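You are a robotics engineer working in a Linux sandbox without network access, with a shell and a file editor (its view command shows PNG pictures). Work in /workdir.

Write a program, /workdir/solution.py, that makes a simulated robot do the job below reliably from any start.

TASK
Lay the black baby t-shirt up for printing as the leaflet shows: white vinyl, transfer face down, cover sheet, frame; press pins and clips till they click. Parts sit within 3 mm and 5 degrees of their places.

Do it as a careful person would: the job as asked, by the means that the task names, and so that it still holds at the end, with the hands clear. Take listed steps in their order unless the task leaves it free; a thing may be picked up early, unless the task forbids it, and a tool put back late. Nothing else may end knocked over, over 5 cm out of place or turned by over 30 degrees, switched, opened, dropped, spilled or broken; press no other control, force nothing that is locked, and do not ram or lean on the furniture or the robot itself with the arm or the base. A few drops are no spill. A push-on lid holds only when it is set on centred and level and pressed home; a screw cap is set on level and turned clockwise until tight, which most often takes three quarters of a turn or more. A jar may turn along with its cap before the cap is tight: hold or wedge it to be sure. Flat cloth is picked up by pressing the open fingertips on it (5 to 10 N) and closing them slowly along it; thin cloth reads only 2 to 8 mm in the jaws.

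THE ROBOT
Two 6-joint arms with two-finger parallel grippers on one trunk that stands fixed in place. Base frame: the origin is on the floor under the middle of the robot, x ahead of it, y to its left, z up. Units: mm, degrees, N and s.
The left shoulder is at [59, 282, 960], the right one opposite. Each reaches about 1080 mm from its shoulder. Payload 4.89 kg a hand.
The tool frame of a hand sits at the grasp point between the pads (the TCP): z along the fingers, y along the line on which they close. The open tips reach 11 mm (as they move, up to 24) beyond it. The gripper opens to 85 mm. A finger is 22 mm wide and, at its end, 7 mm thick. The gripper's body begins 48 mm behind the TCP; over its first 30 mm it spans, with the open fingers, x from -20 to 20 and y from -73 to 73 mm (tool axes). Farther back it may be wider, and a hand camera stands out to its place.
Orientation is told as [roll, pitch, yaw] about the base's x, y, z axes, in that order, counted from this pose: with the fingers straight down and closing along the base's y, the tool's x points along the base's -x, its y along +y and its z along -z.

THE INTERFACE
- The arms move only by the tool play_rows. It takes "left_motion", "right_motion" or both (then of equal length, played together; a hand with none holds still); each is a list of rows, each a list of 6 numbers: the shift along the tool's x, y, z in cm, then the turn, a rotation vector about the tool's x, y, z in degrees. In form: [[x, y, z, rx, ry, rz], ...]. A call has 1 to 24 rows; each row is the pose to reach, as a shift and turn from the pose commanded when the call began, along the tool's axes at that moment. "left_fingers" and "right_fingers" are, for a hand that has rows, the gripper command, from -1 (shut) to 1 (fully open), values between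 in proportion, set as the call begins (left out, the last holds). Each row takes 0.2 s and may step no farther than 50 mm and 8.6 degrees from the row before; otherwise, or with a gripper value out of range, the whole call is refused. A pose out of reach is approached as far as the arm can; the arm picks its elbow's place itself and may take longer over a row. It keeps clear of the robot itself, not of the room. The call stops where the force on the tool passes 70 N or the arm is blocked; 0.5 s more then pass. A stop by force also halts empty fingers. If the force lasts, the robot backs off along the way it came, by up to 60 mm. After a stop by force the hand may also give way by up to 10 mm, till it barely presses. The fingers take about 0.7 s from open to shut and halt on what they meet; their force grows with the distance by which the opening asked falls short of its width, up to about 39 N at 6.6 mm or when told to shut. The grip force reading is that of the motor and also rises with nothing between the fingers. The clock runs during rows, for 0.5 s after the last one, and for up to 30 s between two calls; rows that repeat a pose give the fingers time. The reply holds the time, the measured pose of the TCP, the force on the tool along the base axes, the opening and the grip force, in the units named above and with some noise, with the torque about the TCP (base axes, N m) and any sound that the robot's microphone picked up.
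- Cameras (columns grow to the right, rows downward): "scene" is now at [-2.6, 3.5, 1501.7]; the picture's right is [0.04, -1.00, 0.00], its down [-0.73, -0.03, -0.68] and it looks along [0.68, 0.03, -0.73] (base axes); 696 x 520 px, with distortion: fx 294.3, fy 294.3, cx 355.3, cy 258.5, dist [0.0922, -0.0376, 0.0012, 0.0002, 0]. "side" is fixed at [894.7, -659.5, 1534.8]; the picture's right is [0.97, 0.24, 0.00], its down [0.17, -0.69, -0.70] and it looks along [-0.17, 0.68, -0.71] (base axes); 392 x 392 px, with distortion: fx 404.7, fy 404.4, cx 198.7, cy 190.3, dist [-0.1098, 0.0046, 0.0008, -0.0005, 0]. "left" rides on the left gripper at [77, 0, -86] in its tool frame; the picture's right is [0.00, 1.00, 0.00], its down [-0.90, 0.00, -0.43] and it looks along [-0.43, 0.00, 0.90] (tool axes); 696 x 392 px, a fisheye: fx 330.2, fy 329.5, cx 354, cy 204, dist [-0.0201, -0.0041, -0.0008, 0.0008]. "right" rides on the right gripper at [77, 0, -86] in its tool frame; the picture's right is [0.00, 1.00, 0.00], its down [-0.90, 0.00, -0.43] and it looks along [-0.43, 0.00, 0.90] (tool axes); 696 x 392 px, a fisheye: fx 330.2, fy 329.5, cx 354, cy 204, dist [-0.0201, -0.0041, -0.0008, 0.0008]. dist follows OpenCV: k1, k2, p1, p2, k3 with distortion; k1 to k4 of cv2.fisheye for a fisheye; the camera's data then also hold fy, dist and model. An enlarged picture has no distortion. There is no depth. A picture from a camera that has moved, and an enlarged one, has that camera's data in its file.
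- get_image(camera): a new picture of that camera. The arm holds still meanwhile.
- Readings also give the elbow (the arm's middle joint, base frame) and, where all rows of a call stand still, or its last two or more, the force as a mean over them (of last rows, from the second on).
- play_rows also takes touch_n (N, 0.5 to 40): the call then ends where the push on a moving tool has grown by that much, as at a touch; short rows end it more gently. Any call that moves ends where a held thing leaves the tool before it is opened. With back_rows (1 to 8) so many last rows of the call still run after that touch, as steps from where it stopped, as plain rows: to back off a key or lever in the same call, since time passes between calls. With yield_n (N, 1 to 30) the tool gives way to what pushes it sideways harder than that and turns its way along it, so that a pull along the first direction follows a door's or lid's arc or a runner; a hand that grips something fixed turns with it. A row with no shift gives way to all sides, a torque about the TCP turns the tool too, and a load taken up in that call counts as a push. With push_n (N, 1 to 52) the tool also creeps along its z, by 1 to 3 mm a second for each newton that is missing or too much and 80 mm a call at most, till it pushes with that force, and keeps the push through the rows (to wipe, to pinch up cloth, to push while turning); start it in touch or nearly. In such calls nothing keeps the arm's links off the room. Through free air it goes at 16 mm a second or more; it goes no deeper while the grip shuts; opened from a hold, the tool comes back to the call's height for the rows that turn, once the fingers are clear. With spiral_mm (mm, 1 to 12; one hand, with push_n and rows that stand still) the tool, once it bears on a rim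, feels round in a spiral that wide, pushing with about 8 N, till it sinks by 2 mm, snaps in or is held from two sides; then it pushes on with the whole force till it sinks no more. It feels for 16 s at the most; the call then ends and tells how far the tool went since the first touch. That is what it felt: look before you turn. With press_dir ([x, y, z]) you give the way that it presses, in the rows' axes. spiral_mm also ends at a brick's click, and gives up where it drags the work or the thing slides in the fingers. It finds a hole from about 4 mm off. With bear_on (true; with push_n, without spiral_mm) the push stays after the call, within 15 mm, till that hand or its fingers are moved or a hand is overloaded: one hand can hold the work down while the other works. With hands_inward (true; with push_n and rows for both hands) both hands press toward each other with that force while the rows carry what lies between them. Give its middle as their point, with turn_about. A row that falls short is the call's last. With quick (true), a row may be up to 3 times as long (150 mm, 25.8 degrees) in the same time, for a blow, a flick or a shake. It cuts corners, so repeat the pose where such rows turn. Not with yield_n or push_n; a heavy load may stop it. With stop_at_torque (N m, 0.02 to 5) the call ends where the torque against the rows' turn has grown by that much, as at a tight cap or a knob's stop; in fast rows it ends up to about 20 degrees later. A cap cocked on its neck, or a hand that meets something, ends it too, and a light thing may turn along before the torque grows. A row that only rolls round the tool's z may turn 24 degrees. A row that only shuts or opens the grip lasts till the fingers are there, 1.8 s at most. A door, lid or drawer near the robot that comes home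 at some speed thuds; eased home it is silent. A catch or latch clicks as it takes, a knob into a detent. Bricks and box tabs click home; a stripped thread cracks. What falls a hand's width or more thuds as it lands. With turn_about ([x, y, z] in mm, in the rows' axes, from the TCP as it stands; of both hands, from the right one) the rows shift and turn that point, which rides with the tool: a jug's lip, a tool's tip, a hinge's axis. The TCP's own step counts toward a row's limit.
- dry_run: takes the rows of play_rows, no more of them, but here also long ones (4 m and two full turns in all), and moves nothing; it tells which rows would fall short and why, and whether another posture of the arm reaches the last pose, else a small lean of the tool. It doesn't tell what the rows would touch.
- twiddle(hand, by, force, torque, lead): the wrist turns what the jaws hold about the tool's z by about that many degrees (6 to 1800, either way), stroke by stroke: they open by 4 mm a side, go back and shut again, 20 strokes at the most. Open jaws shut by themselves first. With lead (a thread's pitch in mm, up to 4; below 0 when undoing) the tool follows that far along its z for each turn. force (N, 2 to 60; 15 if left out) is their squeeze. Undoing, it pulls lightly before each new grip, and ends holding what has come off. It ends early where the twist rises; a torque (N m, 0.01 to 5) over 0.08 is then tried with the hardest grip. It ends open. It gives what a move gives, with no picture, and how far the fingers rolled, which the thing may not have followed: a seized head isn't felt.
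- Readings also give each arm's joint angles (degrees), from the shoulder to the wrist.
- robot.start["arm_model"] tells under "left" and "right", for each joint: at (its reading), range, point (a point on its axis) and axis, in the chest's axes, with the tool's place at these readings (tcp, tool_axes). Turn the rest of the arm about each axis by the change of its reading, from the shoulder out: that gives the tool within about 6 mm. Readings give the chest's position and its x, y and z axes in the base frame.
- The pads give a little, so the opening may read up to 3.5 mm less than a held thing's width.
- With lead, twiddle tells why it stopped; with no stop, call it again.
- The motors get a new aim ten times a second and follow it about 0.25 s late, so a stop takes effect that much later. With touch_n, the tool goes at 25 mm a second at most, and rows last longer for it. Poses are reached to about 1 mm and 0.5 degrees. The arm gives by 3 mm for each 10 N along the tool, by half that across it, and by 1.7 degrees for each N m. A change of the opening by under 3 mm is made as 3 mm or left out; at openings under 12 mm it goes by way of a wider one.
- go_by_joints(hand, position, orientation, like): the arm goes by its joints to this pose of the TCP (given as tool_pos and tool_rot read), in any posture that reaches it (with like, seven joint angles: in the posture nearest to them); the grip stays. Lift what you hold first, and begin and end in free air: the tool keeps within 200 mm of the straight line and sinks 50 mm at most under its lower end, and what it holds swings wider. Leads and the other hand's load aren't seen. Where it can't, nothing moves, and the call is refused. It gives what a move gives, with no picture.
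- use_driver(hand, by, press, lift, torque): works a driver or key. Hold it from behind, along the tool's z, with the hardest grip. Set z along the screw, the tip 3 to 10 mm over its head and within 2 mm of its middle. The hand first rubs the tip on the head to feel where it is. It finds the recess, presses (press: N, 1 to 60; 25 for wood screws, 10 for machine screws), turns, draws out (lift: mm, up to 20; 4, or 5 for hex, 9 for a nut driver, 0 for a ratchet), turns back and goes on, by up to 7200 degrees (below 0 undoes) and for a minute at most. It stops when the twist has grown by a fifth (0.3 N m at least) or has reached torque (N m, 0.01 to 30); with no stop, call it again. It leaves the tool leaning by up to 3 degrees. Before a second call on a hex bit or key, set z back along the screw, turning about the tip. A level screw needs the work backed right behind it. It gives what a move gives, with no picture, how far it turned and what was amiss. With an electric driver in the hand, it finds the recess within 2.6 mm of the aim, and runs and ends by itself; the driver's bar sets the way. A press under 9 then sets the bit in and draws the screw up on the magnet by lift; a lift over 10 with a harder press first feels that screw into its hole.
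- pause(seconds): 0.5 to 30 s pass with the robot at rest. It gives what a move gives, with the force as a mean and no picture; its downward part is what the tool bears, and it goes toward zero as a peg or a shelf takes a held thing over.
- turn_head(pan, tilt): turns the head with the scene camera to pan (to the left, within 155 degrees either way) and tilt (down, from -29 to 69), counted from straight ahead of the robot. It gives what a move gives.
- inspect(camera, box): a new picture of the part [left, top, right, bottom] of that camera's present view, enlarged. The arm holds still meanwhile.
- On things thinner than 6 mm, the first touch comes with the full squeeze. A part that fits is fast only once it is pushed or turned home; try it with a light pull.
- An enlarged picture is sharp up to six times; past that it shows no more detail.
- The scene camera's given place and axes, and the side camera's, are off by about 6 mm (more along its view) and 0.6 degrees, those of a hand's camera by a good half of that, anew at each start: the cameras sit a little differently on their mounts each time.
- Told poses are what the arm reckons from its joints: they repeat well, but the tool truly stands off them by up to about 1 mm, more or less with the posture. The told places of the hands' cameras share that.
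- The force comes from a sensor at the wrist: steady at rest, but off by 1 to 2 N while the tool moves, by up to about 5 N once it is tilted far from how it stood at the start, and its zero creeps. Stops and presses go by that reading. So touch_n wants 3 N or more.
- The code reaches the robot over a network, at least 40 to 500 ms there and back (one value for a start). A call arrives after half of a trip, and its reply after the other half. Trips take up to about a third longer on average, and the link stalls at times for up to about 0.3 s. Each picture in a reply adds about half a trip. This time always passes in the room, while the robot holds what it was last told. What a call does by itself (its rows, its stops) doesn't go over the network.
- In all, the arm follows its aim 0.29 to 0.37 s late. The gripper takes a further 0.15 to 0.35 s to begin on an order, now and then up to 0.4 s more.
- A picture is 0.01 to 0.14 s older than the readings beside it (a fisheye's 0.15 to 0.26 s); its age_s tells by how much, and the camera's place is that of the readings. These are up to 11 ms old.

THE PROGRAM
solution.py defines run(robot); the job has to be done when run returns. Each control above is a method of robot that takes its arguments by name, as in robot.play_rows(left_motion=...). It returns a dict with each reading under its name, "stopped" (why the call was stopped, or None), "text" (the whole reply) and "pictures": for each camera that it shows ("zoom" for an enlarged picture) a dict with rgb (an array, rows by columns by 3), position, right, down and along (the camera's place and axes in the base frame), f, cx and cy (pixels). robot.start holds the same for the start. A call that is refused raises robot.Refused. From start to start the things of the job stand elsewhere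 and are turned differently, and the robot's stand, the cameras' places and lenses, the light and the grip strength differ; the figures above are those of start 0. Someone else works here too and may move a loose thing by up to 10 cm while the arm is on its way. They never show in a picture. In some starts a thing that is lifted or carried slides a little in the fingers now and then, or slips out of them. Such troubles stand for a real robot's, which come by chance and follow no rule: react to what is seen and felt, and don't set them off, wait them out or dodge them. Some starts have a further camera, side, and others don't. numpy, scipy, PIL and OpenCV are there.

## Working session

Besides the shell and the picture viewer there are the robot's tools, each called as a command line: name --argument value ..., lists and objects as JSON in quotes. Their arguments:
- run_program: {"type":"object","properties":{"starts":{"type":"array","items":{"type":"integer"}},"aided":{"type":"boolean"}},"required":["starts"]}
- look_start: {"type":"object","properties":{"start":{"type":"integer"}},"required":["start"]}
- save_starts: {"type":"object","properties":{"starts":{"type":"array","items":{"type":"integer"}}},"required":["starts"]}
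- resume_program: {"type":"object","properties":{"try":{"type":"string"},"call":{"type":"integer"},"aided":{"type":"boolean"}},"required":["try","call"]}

Start 0 reads:
time: 0.0
left_tool_pos: [573.1, 283.5, 1025.4]
left_tool_rot: [0.1, 0.2, 0.1]
left_wrist_force: [0.0, 0.0, 0.0]
left_wrist_torque: [0.0, 0.0, 0.0]
left_width: 85.2
left_grip_force: 0.1
left_joint angles: [0.3, 5.4, 0.0, 101.7, 106.9, 90.1, 0.4]
left_elbow: [100.0, 413.0, 1382.9]
right_tool_pos: [525.2, -195.1, 1075.0]
right_tool_rot: [0.0, 0.0, 0.0]
right_wrist_force: [0.0, 0.0, 0.0]
right_wrist_torque: [0.0, 0.0, 0.0]
right_width: 85.2
right_grip_force: 0.0
right_joint angles: [10.7, 1.7, 0.0, 98.2, 99.9, 89.9, 10.7]
right_elbow: [70.9, -411.1, 1384.9]
chest position: [0.0, -0.1, 960.1]
chest axes: [[1.0, 0.0, 0.0], [0.0, 1.0, 0.0], [0.0, 0.0, 1.0]]
head pan, tilt: [2.4, 47.1]
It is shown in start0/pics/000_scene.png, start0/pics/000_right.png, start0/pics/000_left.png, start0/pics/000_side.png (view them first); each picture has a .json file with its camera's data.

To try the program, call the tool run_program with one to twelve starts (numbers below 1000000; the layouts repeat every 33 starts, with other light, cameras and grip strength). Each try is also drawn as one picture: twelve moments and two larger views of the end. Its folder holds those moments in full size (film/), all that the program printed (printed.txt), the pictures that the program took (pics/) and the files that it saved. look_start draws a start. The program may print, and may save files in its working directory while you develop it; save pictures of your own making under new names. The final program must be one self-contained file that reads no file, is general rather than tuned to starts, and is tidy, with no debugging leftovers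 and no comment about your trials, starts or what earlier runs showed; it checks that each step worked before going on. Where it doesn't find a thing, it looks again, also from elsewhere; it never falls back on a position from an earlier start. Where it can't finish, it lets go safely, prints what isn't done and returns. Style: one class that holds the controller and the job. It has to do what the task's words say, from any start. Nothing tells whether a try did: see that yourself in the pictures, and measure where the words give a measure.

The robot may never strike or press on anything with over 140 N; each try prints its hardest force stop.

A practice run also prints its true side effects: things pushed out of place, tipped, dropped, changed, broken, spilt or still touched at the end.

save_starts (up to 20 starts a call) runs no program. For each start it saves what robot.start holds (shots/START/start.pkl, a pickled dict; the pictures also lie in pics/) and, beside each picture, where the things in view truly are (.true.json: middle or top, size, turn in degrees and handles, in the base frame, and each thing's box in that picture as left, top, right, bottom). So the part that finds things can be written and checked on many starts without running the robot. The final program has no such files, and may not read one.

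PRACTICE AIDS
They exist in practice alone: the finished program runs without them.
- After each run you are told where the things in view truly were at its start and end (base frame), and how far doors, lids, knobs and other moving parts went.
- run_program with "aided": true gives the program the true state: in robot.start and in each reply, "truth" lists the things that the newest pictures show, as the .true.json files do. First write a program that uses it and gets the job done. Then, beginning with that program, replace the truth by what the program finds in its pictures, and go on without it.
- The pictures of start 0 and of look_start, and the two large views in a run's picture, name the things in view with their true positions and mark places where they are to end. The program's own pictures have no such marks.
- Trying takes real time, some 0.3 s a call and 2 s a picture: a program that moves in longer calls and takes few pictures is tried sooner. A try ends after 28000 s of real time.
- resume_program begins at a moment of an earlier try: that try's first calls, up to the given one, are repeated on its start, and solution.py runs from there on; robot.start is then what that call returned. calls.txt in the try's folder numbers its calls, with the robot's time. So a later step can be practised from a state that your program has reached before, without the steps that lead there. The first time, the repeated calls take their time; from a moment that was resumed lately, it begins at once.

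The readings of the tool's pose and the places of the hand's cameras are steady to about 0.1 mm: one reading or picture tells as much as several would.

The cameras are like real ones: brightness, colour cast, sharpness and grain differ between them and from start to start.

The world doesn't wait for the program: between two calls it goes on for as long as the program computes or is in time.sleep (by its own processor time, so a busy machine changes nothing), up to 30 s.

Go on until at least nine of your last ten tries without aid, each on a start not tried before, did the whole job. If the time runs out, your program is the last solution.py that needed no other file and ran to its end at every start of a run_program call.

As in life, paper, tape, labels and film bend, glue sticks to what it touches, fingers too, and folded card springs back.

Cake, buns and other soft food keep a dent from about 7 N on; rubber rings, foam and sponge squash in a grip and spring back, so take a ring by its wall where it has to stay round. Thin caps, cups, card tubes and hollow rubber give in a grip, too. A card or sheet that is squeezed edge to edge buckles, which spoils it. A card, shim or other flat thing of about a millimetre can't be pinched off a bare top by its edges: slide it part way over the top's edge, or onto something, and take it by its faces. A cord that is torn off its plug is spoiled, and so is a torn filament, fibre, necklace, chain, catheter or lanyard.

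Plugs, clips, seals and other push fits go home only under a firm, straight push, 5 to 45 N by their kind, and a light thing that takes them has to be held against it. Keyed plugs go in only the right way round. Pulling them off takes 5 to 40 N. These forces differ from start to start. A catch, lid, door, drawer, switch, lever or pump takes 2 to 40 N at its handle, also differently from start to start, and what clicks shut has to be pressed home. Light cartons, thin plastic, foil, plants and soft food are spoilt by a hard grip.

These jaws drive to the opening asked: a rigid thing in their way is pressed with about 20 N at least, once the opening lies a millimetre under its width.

```bash
cd /workdir; ls -laR . | head -50; cat start0/pics/*.json; nproc; free -g; python3 -V
```

```text
.:
total 16
drwxr-xr-x  4 agent agent 4096 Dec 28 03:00 .
drwxr-xr-x 22 root  root  4096 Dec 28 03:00 ..
drwxr-xr-x  2 agent agent 4096 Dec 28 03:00 pics
drwxr-xr-x  3 agent agent 4096 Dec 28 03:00 start0

./pics:
total 8
drwxr-xr-x 2 agent agent 4096 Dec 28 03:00 .
drwxr-xr-x 4 agent agent 4096 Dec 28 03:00 ..

./start0:
total 12
drwxr-xr-x 3 agent agent 4096 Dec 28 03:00 .
drwxr-xr-x 4 agent agent 4096 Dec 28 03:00 ..
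drwxr-xr-x 2 agent agent 4096 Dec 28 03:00 pics

./start0/pics:
total 1572
drwxr-xr-x 2 agent agent   4096 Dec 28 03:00 .
drwxr-xr-x 3 agent agent   4096 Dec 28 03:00 ..
-rw-r--r-- 1 agent agent    272 Jan  1  1970 000_left.json
-rw-r--r-- 1 agent agent 421539 Jan  1  1970 000_left.png
-rw-r--r-- 1 agent agent    273 Jan  1  1970 000_right.json
-rw-r--r-- 1 agent agent 398736 Jan  1  1970 000_right.png
-rw-r--r-- 1 agent agent    271 Jan  1  1970 000_scene.json
-rw-r--r-- 1 agent agent 511013 Jan  1  1970 000_scene.png
-rw-r--r-- 1 agent agent    274 Jan  1  1970 000_side.json
-rw-r--r-- 1 agent agent 249382 Jan  1  1970 000_side.png
{"position": [495.9, 282.8, 1112.4], "right": [-0.0007, 1.0, 0.0024], "down": [0.9035, -0.0004, 0.4284], "along": [0.4284, 0.0026, -0.9035], "f": 330.2, "cx": 354.0, "cy": 204.0, "fy": 329.5, "dist": [-0.0201, -0.0041, -0.0008, 0.0008], "model": "fisheye", "age_s": 0.171}{"position": [448.7, -195.7, 1160.3], "right": [-0.0002, 1.0, 0.0013], "down": [0.9025, -0.0003, 0.4307], "along": [0.4307, 0.0013, -0.9025], "f": 330.2, "cx": 354.0, "cy": 204.0, "fy": 329.5, "dist": [-0.0201, -0.0041, -0.0008, 0.0008], "model": "fisheye", "age_s": 0.254}{"position": [-2.6, 3.5, 1501.7], "right": [0.0415, -0.9991, 0.0], "down": [-0.7325, -0.0304, -0.6801], "along": [0.6795, 0.0282, -0.7331], "f": 294.3, "cx": 355.3, "cy": 258.5, "fy": 294.3, "dist": [0.0922, -0.0376, 0.0012, 0.0002, 0], "model": "radial", "age_s": 0.041}{"position": [894.7, -659.5, 1534.8], "right": [0.9708, 0.2398, 0.0], "down": [0.1705, -0.6902, -0.7032], "along": [-0.1687, 0.6827, -0.711], "f": 404.7, "cx": 198.7, "cy": 190.3, "fy": 404.4, "dist": [-0.1098, 0.0046, 0.0008, -0.0005, 0], "model": "radial", "age_s": 0.015}2
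               total        used        free      shared  buff/cache   available
Mem:               3           0           3           0           0           3
Swap:              0           0           0
Python 3.13.15
```

View /workdir/start0/pics/000_scene.png

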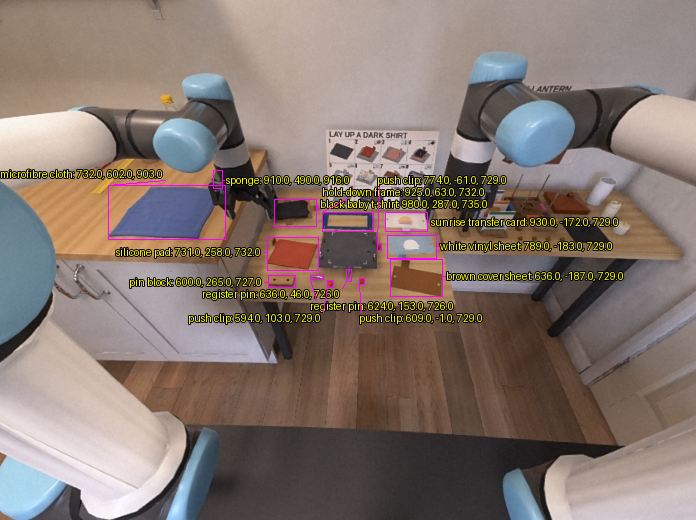

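View /workdir/start0/pics/000_right.png

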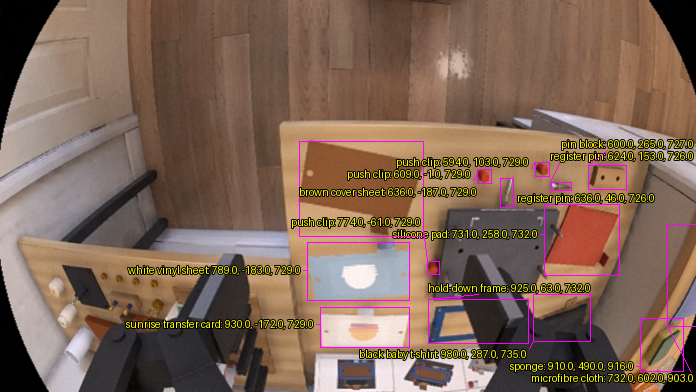

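View /workdir/start0/pics/000_left.png

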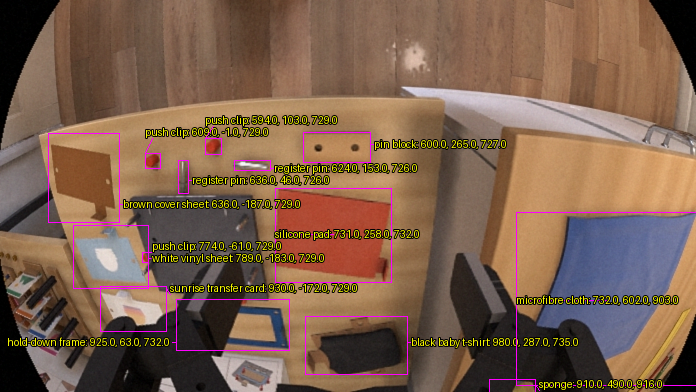

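View /workdir/start0/pics/000_side.png

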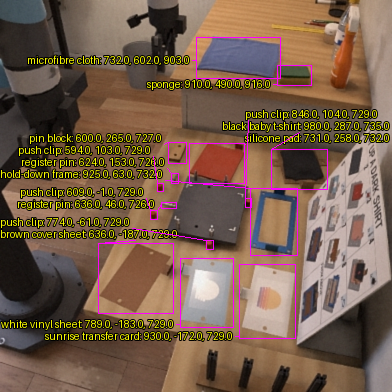

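save_starts --starts '[0,1,2,3,4,5,6,7,8,9,10,11,12,13,14,15,16,17,18,19]'

```text
shots/0: start.pkl, pics/000_scene.true.json, pics/000_right.true.json, pics/000_left.true.json, pics/000_side.true.json
shots/1: start.pkl, pics/000_scene.true.json, pics/000_right.true.json, pics/000_left.true.json, pics/000_side.true.json
shots/2: start.pkl, pics/000_scene.true.json, pics/000_right.true.json, pics/000_left.true.json, pics/000_side.true.json
shots/3: start.pkl, pics/000_scene.true.json, pics/000_right.true.json, pics/000_left.true.json, pics/000_side.true.json
shots/4: start.pkl, pics/000_scene.true.json, pics/000_right.true.json, pics/000_left.true.json, pics/000_side.true.json
shots/5: start.pkl, pics/000_scene.true.json, pics/000_right.true.json, pics/000_left.true.json, pics/000_side.true.json
shots/6: start.pkl, pics/000_scene.true.json, pics/000_right.true.json, pics/000_left.true.json, pics/000_side.true.json
shots/7: start.pkl, pics/000_scene.true.json, pics/000_right.true.json, pics/000_left.true.json, pics/000_side.true.json
shots/8: start.pkl, pics/000_scene.true.json, pics/000_right.true.json, pics/000_left.true.json, pics/000_side.true.json
shots/9: start.pkl, pics/000_scene.true.json, pics/000_right.true.json, pics/000_left.true.json, pics/000_side.true.json
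shots/10: start.pkl, pics/000_scene.true.json, pics/000_right.true.json, pics/000_left.true.json, pics/000_side.true.json
shots/11: start.pkl, pics/000_scene.true.json, pics/000_right.true.json, pics/000_left.true.json, pics/000_side.true.json
shots/12: start.pkl, pics/000_scene.true.json, pics/000_right.true.json, pics/000_left.true.json, pics/000_side.true.json
shots/13: start.pkl, pics/000_scene.true.json, pics/000_right.true.json, pics/000_left.true.json, pics/000_side.true.json
shots/14: start.pkl, pics/000_scene.true.json, pics/000_right.true.json, pics/000_left.true.json, pics/000_side.true.json
shots/15: start.pkl, pics/000_scene.true.json, pics/000_right.true.json, pics/000_left.true.json, pics/000_side.true.json
shots/16: start.pkl, pics/000_scene.true.json, pics/000_right.true.json, pics/000_left.true.json, pics/000_side.true.json
shots/17: start.pkl, pics/000_scene.true.json, pics/000_right.true.json, pics/000_left.true.json, pics/000_side.true.json
shots/18: start.pkl, pics/000_scene.true.json, pics/000_right.true.json, pics/000_left.true.json, pics/000_side.true.json
shots/19: start.pkl, pics/000_scene.true.json, pics/000_right.true.json, pics/000_left.true.json, pics/000_side.true.json
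```

```bash
cd /workdir; cat > solution.py <<'E'
import numpy as np
from PIL import Image
def run(robot):
    print({k:(v if k!='pictures' else list(v)) for k,v in robot.start.items()})
    for cam,box in [('scene',[320,120,440,210]),('scene',[320,120,385,170]),('scene',[375,120,440,170]),('scene',[320,155,385,205]),('scene',[375,155,440,205]),('scene',[255,185,455,310]),('side',[160,160,270,270]),('side',[280,130,392,350]),('side',[90,220,300,350]),('side',[140,130,340,260])]:
        r=robot.inspect(camera=cam,box=box)
        print(r['text'])
    print({k:(v if k!='pictures' else list(v)) for k,v in r.items()})
E
```

```text
(no output)
```

run_program --starts '[0]' --aided true

```text
start 0: the program ran to its end; ended at 3 s after 10 calls; force stops 0; side effects: none; picture: runs/002_start0/film.png
truly, at the start (base frame, mm): silicone pad middle [731.0, 258.0, 732.0], turned -9.0 degrees; black baby t-shirt middle [980.0, 287.0, 735.0], turned -165.0 degrees; white vinyl sheet middle [789.0, -183.0, 729.0], turned -85.0 degrees; sunrise transfer card middle [930.0, -172.0, 729.0], turned -91.0 degrees; brown cover sheet middle [636.0, -187.0, 729.0], turned 79.0 degrees; hold-down frame middle [925.0, 63.0, 732.0], turned -90.0 degrees; register pin middle [636.0, 46.0, 726.0], turned 170.0 degrees; register pin middle [624.0, 153.0, 726.0], turned 83.0 degrees; push clip middle [774.0, -61.0, 729.0], turned 2.0 degrees; push clip middle [609.0, -1.0, 729.0], turned 150.0 degrees; push clip middle [594.0, 103.0, 729.0], turned -92.0 degrees; push clip middle [846.0, 104.0, 729.0], turned 1.0 degrees; pin block middle [600.0, 265.0, 727.0], turned -90.0 degrees; microfibre cloth middle [732.0, 602.0, 903.0], its own corners [[608.0,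 472.0, 903.0], [852.0, 476.0, 904.0], [850.0, 723.0, 903.0], [607.0, 719.0, 904.0]], 100% lying open; sponge middle [910.0, 490.0, 916.0]
truly, at the end (base frame, mm): silicone pad middle [731.0, 258.0, 732.0], turned -9.0 degrees; black baby t-shirt middle [980.0, 287.0, 735.0], turned -165.0 degrees; white vinyl sheet middle [789.0, -183.0, 729.0], turned -85.0 degrees; sunrise transfer card middle [930.0, -172.0, 729.0], turned -91.0 degrees; brown cover sheet middle [636.0, -187.0, 729.0], turned 79.0 degrees; hold-down frame middle [925.0, 63.0, 732.0], turned -90.0 degrees; register pin middle [636.0, 46.0, 726.0], turned 170.0 degrees; register pin middle [624.0, 153.0, 726.0], turned 83.0 degrees; push clip middle [774.0, -61.0, 729.0], turned 2.0 degrees; push clip middle [609.0, -1.0, 729.0], turned 150.0 degrees; push clip middle [594.0, 103.0, 729.0], turned -92.0 degrees; push clip middle [846.0, 104.0, 729.0], turned 1.0 degrees; pin block middle [600.0, 265.0, 727.0], turned -90.0 degrees; microfibre cloth middle [732.0, 602.0, 903.0], its own corners [[608.0, 472.0, 903.0], [852.0, 476.0, 904.0], [850.0, 723.0, 903.0], [607.0, 719.0, 904.0]], 100% lying open; sponge middle [910.0, 490.0, 916.0]
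one, 'text': '1.93 times; it has an f, cx and cy of its own', '1.93 times; it has an f, cx and cy of its own': '', 'truth': [{'name': 'silicone pad', 'centre': [731.0, 258.0, 732.0], 'size': [124.0, 163.0, 24.0], 'yaw': -9.0, 'tilt': 0, 'foot_top_z': [720.0, 744.0]}, {'name': 'black baby t-shirt', 'centre': [980.0, 287.0, 735.0], 'size': [168.0, 171.0, 30.0], 'yaw': -165.0, 'tilt': 0, 'foot_top_z': [720.0, 750.0]}, {'name': 'white vinyl sheet', 'centre': [789.0, -183.0, 729.0], 'size': [166.0, 116.0, 19.0], 'yaw': -85.0, 'tilt': 0, 'foot_top_z': [720.0, 739.0]}, {'name': 'sunrise transfer card', 'centre': [930.0, -172.0, 729.0], 'size': [166.0, 116.0, 19.0], 'yaw': -91.0, 'tilt': 0, 'foot_top_z': [720.0, 739.0]}, {'name': 'brown cover sheet', 'centre': [636.0, -187.0, 729.0], 'size': [166.0, 116.0, 19.0], 'yaw': 79.0, 'tilt': 0, 'foot_top_z': [720.0, 739.0]}, {'name': 'hold-down frame', 'centre': [925.0, 63.0, 732.0], 'size': [202.0, 104.0, 24.0], 'yaw': -90.0, 'tilt': 0, 'foot_top_z': [720.0, 744.0]}, {'name': 'register pin', 'centre': [636.0, 46.0, 726.0], 'size': [13.0, 13.0, 47.0], 'yaw': 170.0, 'tilt': 95, 'foot_top_z': [717.0, 734.0]}, {'name': 'register pin', 'centre': [624.0, 153.0, 726.0], 'size': [13.0, 13.0, 47.0], 'yaw': 83.0, 'tilt': 95, 'foot_top_z': [717.0, 734.0]}, {'name': 'push clip', 'centre': [774.0, -61.0, 729.0], 'size': [16.0, 16.0, 18.0], 'yaw': 2.0, 'tilt': 0, 'foot_top_z': [720.0, 738.0]}, {'name': 'push clip', 'centre': [609.0, -1.0, 729.0], 'size': [16.0, 16.0, 18.0], 'yaw': 150.0, 'tilt': 0, 'foot_top_z': [720.0, 738.0]}, {'name': 'push clip', 'centre': [594.0, 103.0, 729.0], 'size': [16.0, 16.0, 18.0], 'yaw': -92.0, 'tilt': 0, 'foot_top_z': [720.0, 738.0]}, {'name': 'push clip', 'centre': [846.0, 104.0, 729.0], 'size': [16.0, 16.0, 18.0], 'yaw':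 1.0, 'tilt': 0, 'foot_top_z': [720.0, 738.0]}, {'name': 'pin block', 'centre': [600.0, 265.0, 727.0], 'size': [80.0, 36.0, 14.0], 'yaw': -90.0, 'tilt': 0, 'foot_top_z': [720.0, 734.0]}, {'name': 'microfibre cloth', 'centre': [732.0, 602.0, 903.0], 'corners': [[850.0, 723.0, 903.0], [607.0, 719.0, 904.0], [608.0, 472.0, 903.0], [852.0, 476.0, 904.0]], 'top_z': 905.0, 'own_corners': [[608.0, 472.0, 903.0], [852.0, 476.0, 904.0], [850.0, 723.0, 903.0], [607.0, 719.0, 904.0]], 'lies_open': 1.0}, {'name': 'sponge', 'centre': [910.0, 490.0, 916.0], 'corners': [[948.0, 529.0, 903.0], [860.0, 510.0, 903.0], [872.0, 451.0, 903.0], [960.0, 470.0, 929.0]], 'top_z': 932.0}], 'pictures': ['zoom']}
```

```bash
cd /workdir; ls -R runs/002_start0; head -c 7000 runs/002_start0/printed.txt; cat shots/0/pics/000_scene.true.json
```

```text
runs/002_start0:
calls.txt
film
film.png
pics
printed.txt
solution.py

runs/002_start0/film:
00_0s.png
01_0s.png
02_0s.png
03_0s.png
04_0s.png
05_0s.png
06_3s.png
07_3s.png
08_3s.png
09_3s.png
10_3s.png
11_3s.png

runs/002_start0/pics:
000_left.json
000_left.png
000_right.json
000_right.png
000_scene.json
000_scene.png
000_side.json
000_side.png
001_zoom.json
001_zoom.png
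002_zoom.json
002_zoom.png
003_zoom.json
003_zoom.png
004_zoom.json
004_zoom.png
005_zoom.json
005_zoom.png
006_zoom.json
006_zoom.png
007_zoom.json
007_zoom.png
008_zoom.json
008_zoom.png
009_zoom.json
009_zoom.png
010_zoom.json
010_zoom.png
{'stopped': None, 'text': 'time: 0.0\nleft_tool_pos: [573.1, 283.5, 1025.4]\nleft_tool_rot: [0.1, 0.2, 0.1]\nleft_wrist_force: [0.0, 0.0, 0.0]\nleft_wrist_torque: [0.0, 0.0, 0.0]\nleft_width: 85.2\nleft_grip_force: 0.1\nleft_joint angles: [0.3, 5.4, 0.0, 101.7, 106.9, 90.1, 0.4]\nleft_elbow: [100.0, 413.0, 1382.9]\nright_tool_pos: [525.2, -195.1, 1075.0]\nright_tool_rot: [0.0, 0.0, 0.0]\nright_wrist_force: [0.0, 0.0, 0.0]\nright_wrist_torque: [0.0, 0.0, 0.0]\nright_width: 85.2\nright_grip_force: 0.0\nright_joint angles: [10.7, 1.7, 0.0, 98.2, 99.9, 89.9, 10.7]\nright_elbow: [70.9, -411.1, 1384.9]\nchest position: [0.0, -0.1, 960.1]\nchest axes: [[1.0, 0.0, 0.0], [0.0, 1.0, 0.0], [0.0, 0.0, 1.0]]\nhead pan, tilt: [2.4, 47.1]', 'time': 0.0, 'left_tool_pos': [573.1, 283.5, 1025.4], 'left_tool_rot': [0.1, 0.2, 0.1], 'left_wrist_force': [0.0, 0.0, 0.0], 'left_wrist_torque': [0.0, 0.0, 0.0], 'left_width': 85.2, 'left_grip_force': 0.1, 'left_joint angles': [0.3, 5.4, 0.0, 101.7, 106.9, 90.1, 0.4], 'left_elbow': [100.0, 413.0, 1382.9], 'right_tool_pos': [525.2, -195.1, 1075.0], 'right_tool_rot': [0.0, 0.0, 0.0], 'right_wrist_force': [0.0, 0.0, 0.0], 'right_wrist_torque': [0.0, 0.0, 0.0], 'right_width': 85.2, 'right_grip_force': 0.0, 'right_joint angles': [10.7, 1.7, 0.0, 98.2, 99.9, 89.9, 10.7], 'right_elbow': [70.9, -411.1, 1384.9], 'chest position': [0.0, -0.1, 960.1], 'chest axes': [[1.0, 0.0, 0.0], [0.0, 1.0, 0.0], [0.0, 0.0, 1.0]], 'head pan, tilt': [2.4, 47.1], 'truth': [{'name': 'silicone pad', 'centre': [731.0, 258.0, 732.0], 'size':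 [124.0, 163.0, 24.0], 'yaw': -9.0, 'tilt': 0, 'foot_top_z': [720.0, 744.0]}, {'name': 'black baby t-shirt', 'centre': [980.0, 287.0, 735.0], 'size': [168.0, 171.0, 30.0], 'yaw': -165.0, 'tilt': 0, 'foot_top_z': [720.0, 750.0]}, {'name': 'white vinyl sheet', 'centre': [789.0, -183.0, 729.0], 'size': [166.0, 116.0, 19.0], 'yaw': -85.0, 'tilt': 0, 'foot_top_z': [720.0, 739.0]}, {'name': 'sunrise transfer card', 'centre': [930.0, -172.0, 729.0], 'size': [166.0, 116.0, 19.0], 'yaw': -91.0, 'tilt': 0, 'foot_top_z': [720.0, 739.0]}, {'name': 'brown cover sheet', 'centre': [636.0, -187.0, 729.0], 'size': [166.0, 116.0, 19.0], 'yaw': 79.0, 'tilt': 0, 'foot_top_z': [720.0, 739.0]}, {'name': 'hold-down frame', 'centre': [925.0, 63.0, 732.0], 'size': [202.0, 104.0, 24.0], 'yaw': -90.0, 'tilt': 0, 'foot_top_z': [720.0, 744.0]}, {'name': 'register pin', 'centre': [636.0, 46.0, 726.0], 'size': [13.0, 13.0, 47.0], 'yaw': 170.0, 'tilt': 95, 'foot_top_z': [717.0, 734.0]}, {'name': 'register pin', 'centre': [624.0, 153.0, 726.0], 'size': [13.0, 13.0, 47.0], 'yaw': 83.0, 'tilt': 95, 'foot_top_z': [717.0, 734.0]}, {'name': 'push clip', 'centre': [774.0, -61.0, 729.0], 'size': [16.0, 16.0, 18.0], 'yaw': 2.0, 'tilt': 0, 'foot_top_z': [720.0, 738.0]}, {'name': 'push clip', 'centre': [609.0, -1.0, 729.0], 'size': [16.0, 16.0, 18.0], 'yaw': 150.0, 'tilt': 0, 'foot_top_z': [720.0, 738.0]}, {'name': 'push clip', 'centre': [594.0, 103.0, 729.0], 'size': [16.0, 16.0, 18.0], 'yaw': -92.0, 'tilt': 0, 'foot_top_z': [720.0, 738.0]}, {'name': 'push clip', 'centre': [846.0, 104.0, 729.0], 'size': [16.0, 16.0, 18.0], 'yaw': 1.0, 'tilt': 0, 'foot_top_z': [720.0, 738.0]}, {'name': 'pin block', 'centre': [600.0, 265.0, 727.0], 'size': [80.0, 36.0, 14.0], 'yaw': -90.0, 'tilt': 0, 'foot_top_z': [720.0, 734.0]},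 {'name': 'microfibre cloth', 'centre': [732.0, 602.0, 903.0], 'corners': [[850.0, 723.0, 903.0], [607.0, 719.0, 904.0], [608.0, 472.0, 903.0], [852.0, 476.0, 904.0]], 'top_z': 905.0, 'own_corners': [[608.0, 472.0, 903.0], [852.0, 476.0, 904.0], [850.0, 723.0, 903.0], [607.0, 719.0, 904.0]], 'lies_open': 1.0}, {'name': 'sponge', 'centre': [910.0, 490.0, 916.0], 'corners': [[948.0, 529.0, 903.0], [860.0, 510.0, 903.0], [872.0, 451.0, 903.0], [960.0, 470.0, 929.0]], 'top_z': 932.0}], 'pictures': ['scene', 'right', 'left', 'side'], 'arm_model': {'left': {'at': [0.33, 5.4, 0.0, 101.69, 106.9, 90.11, 0.39], 'range': [[-170.0, 170.0], [-95.0, 112.0], [0.0, 0.0], [2.0, 164.0], [-66.0, 273.0], [-170.0, 170.0], [-175.0, 175.0]], 'point': [[60.0, 420.0, 0.0], [59.2, 282.0, 0.0], [59.2, 282.0, 0.0], [99.9, 412.8, 423.1], [474.6, 410.6, 307.9], [473.9, 283.6, 307.9], [573.6, 283.3, 207.6]], 'axis': [[0.0, 0.0, -1.0], [0.0057, 1.0, 0.0], [0.0, 0.0, 0.0], [0.0057, 1.0, 0.0], [-0.0057, -1.0, 0.0], [1.0, -0.0057, -0.0034], [0.0034, -0.0019, 1.0]], 'slides': [False, False, False, False, False, False, False], 'tcp': [573.1, 283.5, 65.5], 'tool_axes': [[-1.0, -0.001, 0.0034], [-0.001, 1.0, 0.0019], [-0.0034, 0.0019, -1.0]]}, 'right': {'at': [10.73, 1.72, 0.0, 98.21, 99.91, 89.95, 10.71], 'range': [[-170.0, 170.0], [-95.0, 112.0], [0.0, 0.0], [2.0, 164.0], [-66.0, 273.0], [-170.0, 170.0], [-175.0, 175.0]], 'point': [[60.0, -420.0, 0.0], [34.3, -284.4, 0.0], [34.3, -284.4, 0.0], [71.2, -410.7, 424.8], [450.6, -338.9, 357.2], [427.0, -214.1, 357.2], [525.2, -195.4, 257.2]], 'axis': [[0.0, 0.0, 1.0], [-0.1861, 0.9825, 0.0], [0.0, 0.0, 0.0], [-0.1861, 0.9825, 0.0], [0.1861, -0.9825, 0.0], [-0.9825, -0.1861, 0.0003], [-0.0005, 0.0008, -1.0]], 'slides': [False, False, False, False, False, False,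 False], 'tcp': [525.1, -195.3, 115.1], 'tool_axes': [[-1.0, -0.0002, 0.0005], [-0.0002, 1.0, 0.0008], [-0.0005, 0.0008, -1.0]]}}}
5.84 times; it has an f, cx and cy of its own
10.68 times; it has an f, cx and cy of its own
10.59 times; it has an f, cx and cy of its own
10.51 times; it has an f, cx and cy of its own
10.45 times; it has an f, cx and cy of its own
3.51 times; it has an f, cx and cy of its own
3.54 times; it has an f, cx and cy of its own
1.71 times; it has an f, cx and cy of its own
1.82 times; it has an f, cx and cy of its own
1.93 times; it has an f, cx and cy of its own
{'stopped': None, 'text': '1.93 times; it has an f, cx and cy of its own', '1.93 times; it has an f, cx and cy of its own': '', 'truth': [{'name': 'silicone pad', 'centre': [731.0, 258.0, 732.0], 'size': [124.0, 163.0, 24.0], 'yaw': -9.0, 'tilt': 0, 'foot_top_z': [720.0, 744.0]}, {'name': 'black baby t-shirt', 'centre': [980.0, 287.0, 735.0], 'size': [168.0, 171.0, 30.0], 'yaw': -165.0, 'tilt': 0, 'foot_top_z': [720.0, 750.0]}, {'name': 'white vinyl sheet', 'centre': [789.0, -183.0, 729.0], 'size': [166.0, 116.0, 19.0], 'yaw': -85.0, 'tilt': 0, 'foot_top_z': [720.0, 739.0]}, {'name': 'sunrise transfer card', 'centre': [930.0, -172.0, 729.0], 'size': [166.0, 116.0, 19.0], 'yaw': -91.0, 'tilt': 0, 'foot_top_z': [720.0, 739.0]}, {'name': 'brown cover sheet', 'centre': [636.0, -187.0, 729.0], 'size': [166.0, 116.0, 19.0], 'yaw': 79.0, 'tilt': 0, 'foot_top_z': [720.0, 739.0]}, {'name': 'hold-down frame', 'centre': [925.0, 63.0, 732.0], 'size': [202.0, 104.0, 24.0], 'yaw': -90.0, 'tilt': 0, 'foot_top_z': [720.0, 744.0]}, {'name': 'register pin', 'centre': [636.0, 46.0, 726.0], 'size': [13.0, 13.0, 47.0], 'yaw': 170.0, 'tilt': 95, 'foot_top_z': [717.0, 734.0]}, {'name': 'register pin', 'centre':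 [624.0, 153.0, 726.0], 'size': [13.0,{"time_s": 0.0, "things": [{"name": "silicone pad", "centre": [731.0, 258.0, 732.0], "size": [124.0, 163.0, 24.0], "yaw": -9.0, "tilt": 0, "foot_top_z": [720.0, 744.0], "box": [267, 237, 318, 270]}, {"name": "black baby t-shirt", "centre": [980.0, 287.0, 735.0], "size": [168.0, 171.0, 30.0], "yaw": -165.0, "tilt": 0, "foot_top_z": [720.0, 750.0], "box": [274, 199, 316, 226]}, {"name": "white vinyl sheet", "centre": [789.0, -183.0, 729.0], "size": [166.0, 116.0, 19.0], "yaw": -85.0, "tilt": 0, "foot_top_z": [720.0, 739.0], "box": [387, 235, 436, 258]}, {"name": "sunrise transfer card", "centre": [930.0, -172.0, 729.0], "size": [166.0, 116.0, 19.0], "yaw": -91.0, "tilt": 0, "foot_top_z": [720.0, 739.0], "box": [385, 212, 427, 231]}, {"name": "brown cover sheet", "centre": [636.0, -187.0, 729.0], "size": [166.0, 116.0, 19.0], "yaw": 79.0, "tilt": 0, "foot_top_z": [720.0, 739.0], "box": [390, 259, 442, 296]}, {"name": "hold-down frame", "centre": [925.0, 63.0, 732.0], "size": [202.0, 104.0, 24.0], "yaw": -90.0, "tilt": 0, "foot_top_z": [720.0, 744.0], "box": [322, 212, 373, 231]}, {"name": "register pin", "centre": [636.0, 46.0, 726.0], "size": [13.0, 13.0, 47.0], "yaw": 170.0, "tilt": 95, "foot_top_z": [717.0, 734.0], "box": [346, 269, 351, 281]}, {"name": "register pin", "centre": [624.0, 153.0, 726.0], "size": [13.0, 13.0, 47.0], "yaw": 83.0, "tilt": 95, "foot_top_z": [717.0, 734.0], "box": [310, 275, 323, 279]}, {"name": "push clip", "centre": [774.0, -61.0, 729.0], "size": [16.0, 16.0, 18.0], "yaw": 2.0, "tilt": 0, "foot_top_z": [720.0, 738.0], "box": [377, 243, 381, 250]}, {"name": "push clip", "centre": [609.0, -1.0, 729.0], "size": [16.0, 16.0, 18.0], "yaw": 150.0, "tilt": 0, "foot_top_z": [720.0, 738.0], "box": [359, 278, 364, 284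]}, {"name": "push clip", "centre": [594.0, 103.0, 729.0], "size": [16.0, 16.0, 18.0], "yaw": -92.0, "tilt": 0, "foot_top_z": [720.0, 738.0], "box": [327, 280, 333, 287]}, {"name": "push clip", "centre": [846.0, 104.0, 729.0], "size": [16.0, 16.0, 18.0], "yaw": 1.0, "tilt": 0, "foot_top_z": [720.0, 738.0]}, {"name": "pin block", "centre": [600.0, 265.0, 727.0], "size": [80.0, 36.0, 14.0], "yaw": -90.0, "tilt": 0, "foot_top_z": [720.0, 734.0], "box": [268, 275, 295, 287]}, {"name": "microfibre cloth", "centre": [732.0, 602.0, 903.0], "corners": [[850.0, 723.0, 903.0], [607.0, 719.0, 904.0], [608.0, 472.0, 903.0], [852.0, 476.0, 904.0]], "top_z": 905.0, "own_corners": [[608.0, 472.0, 903.0], [852.0, 476.0, 904.0], [850.0, 723.0, 903.0], [607.0, 719.0, 904.0]], "lies_open": 1.0, "box": [108, 185, 225, 239]}, {"name": "sponge", "centre": [910.0, 490.0, 916.0], "corners": [[948.0, 529.0, 903.0], [860.0, 510.0, 903.0], [872.0, 451.0, 903.0], [960.0, 470.0, 929.0]], "top_z": 932.0, "box": [213, 170, 222, 188]}]}
```

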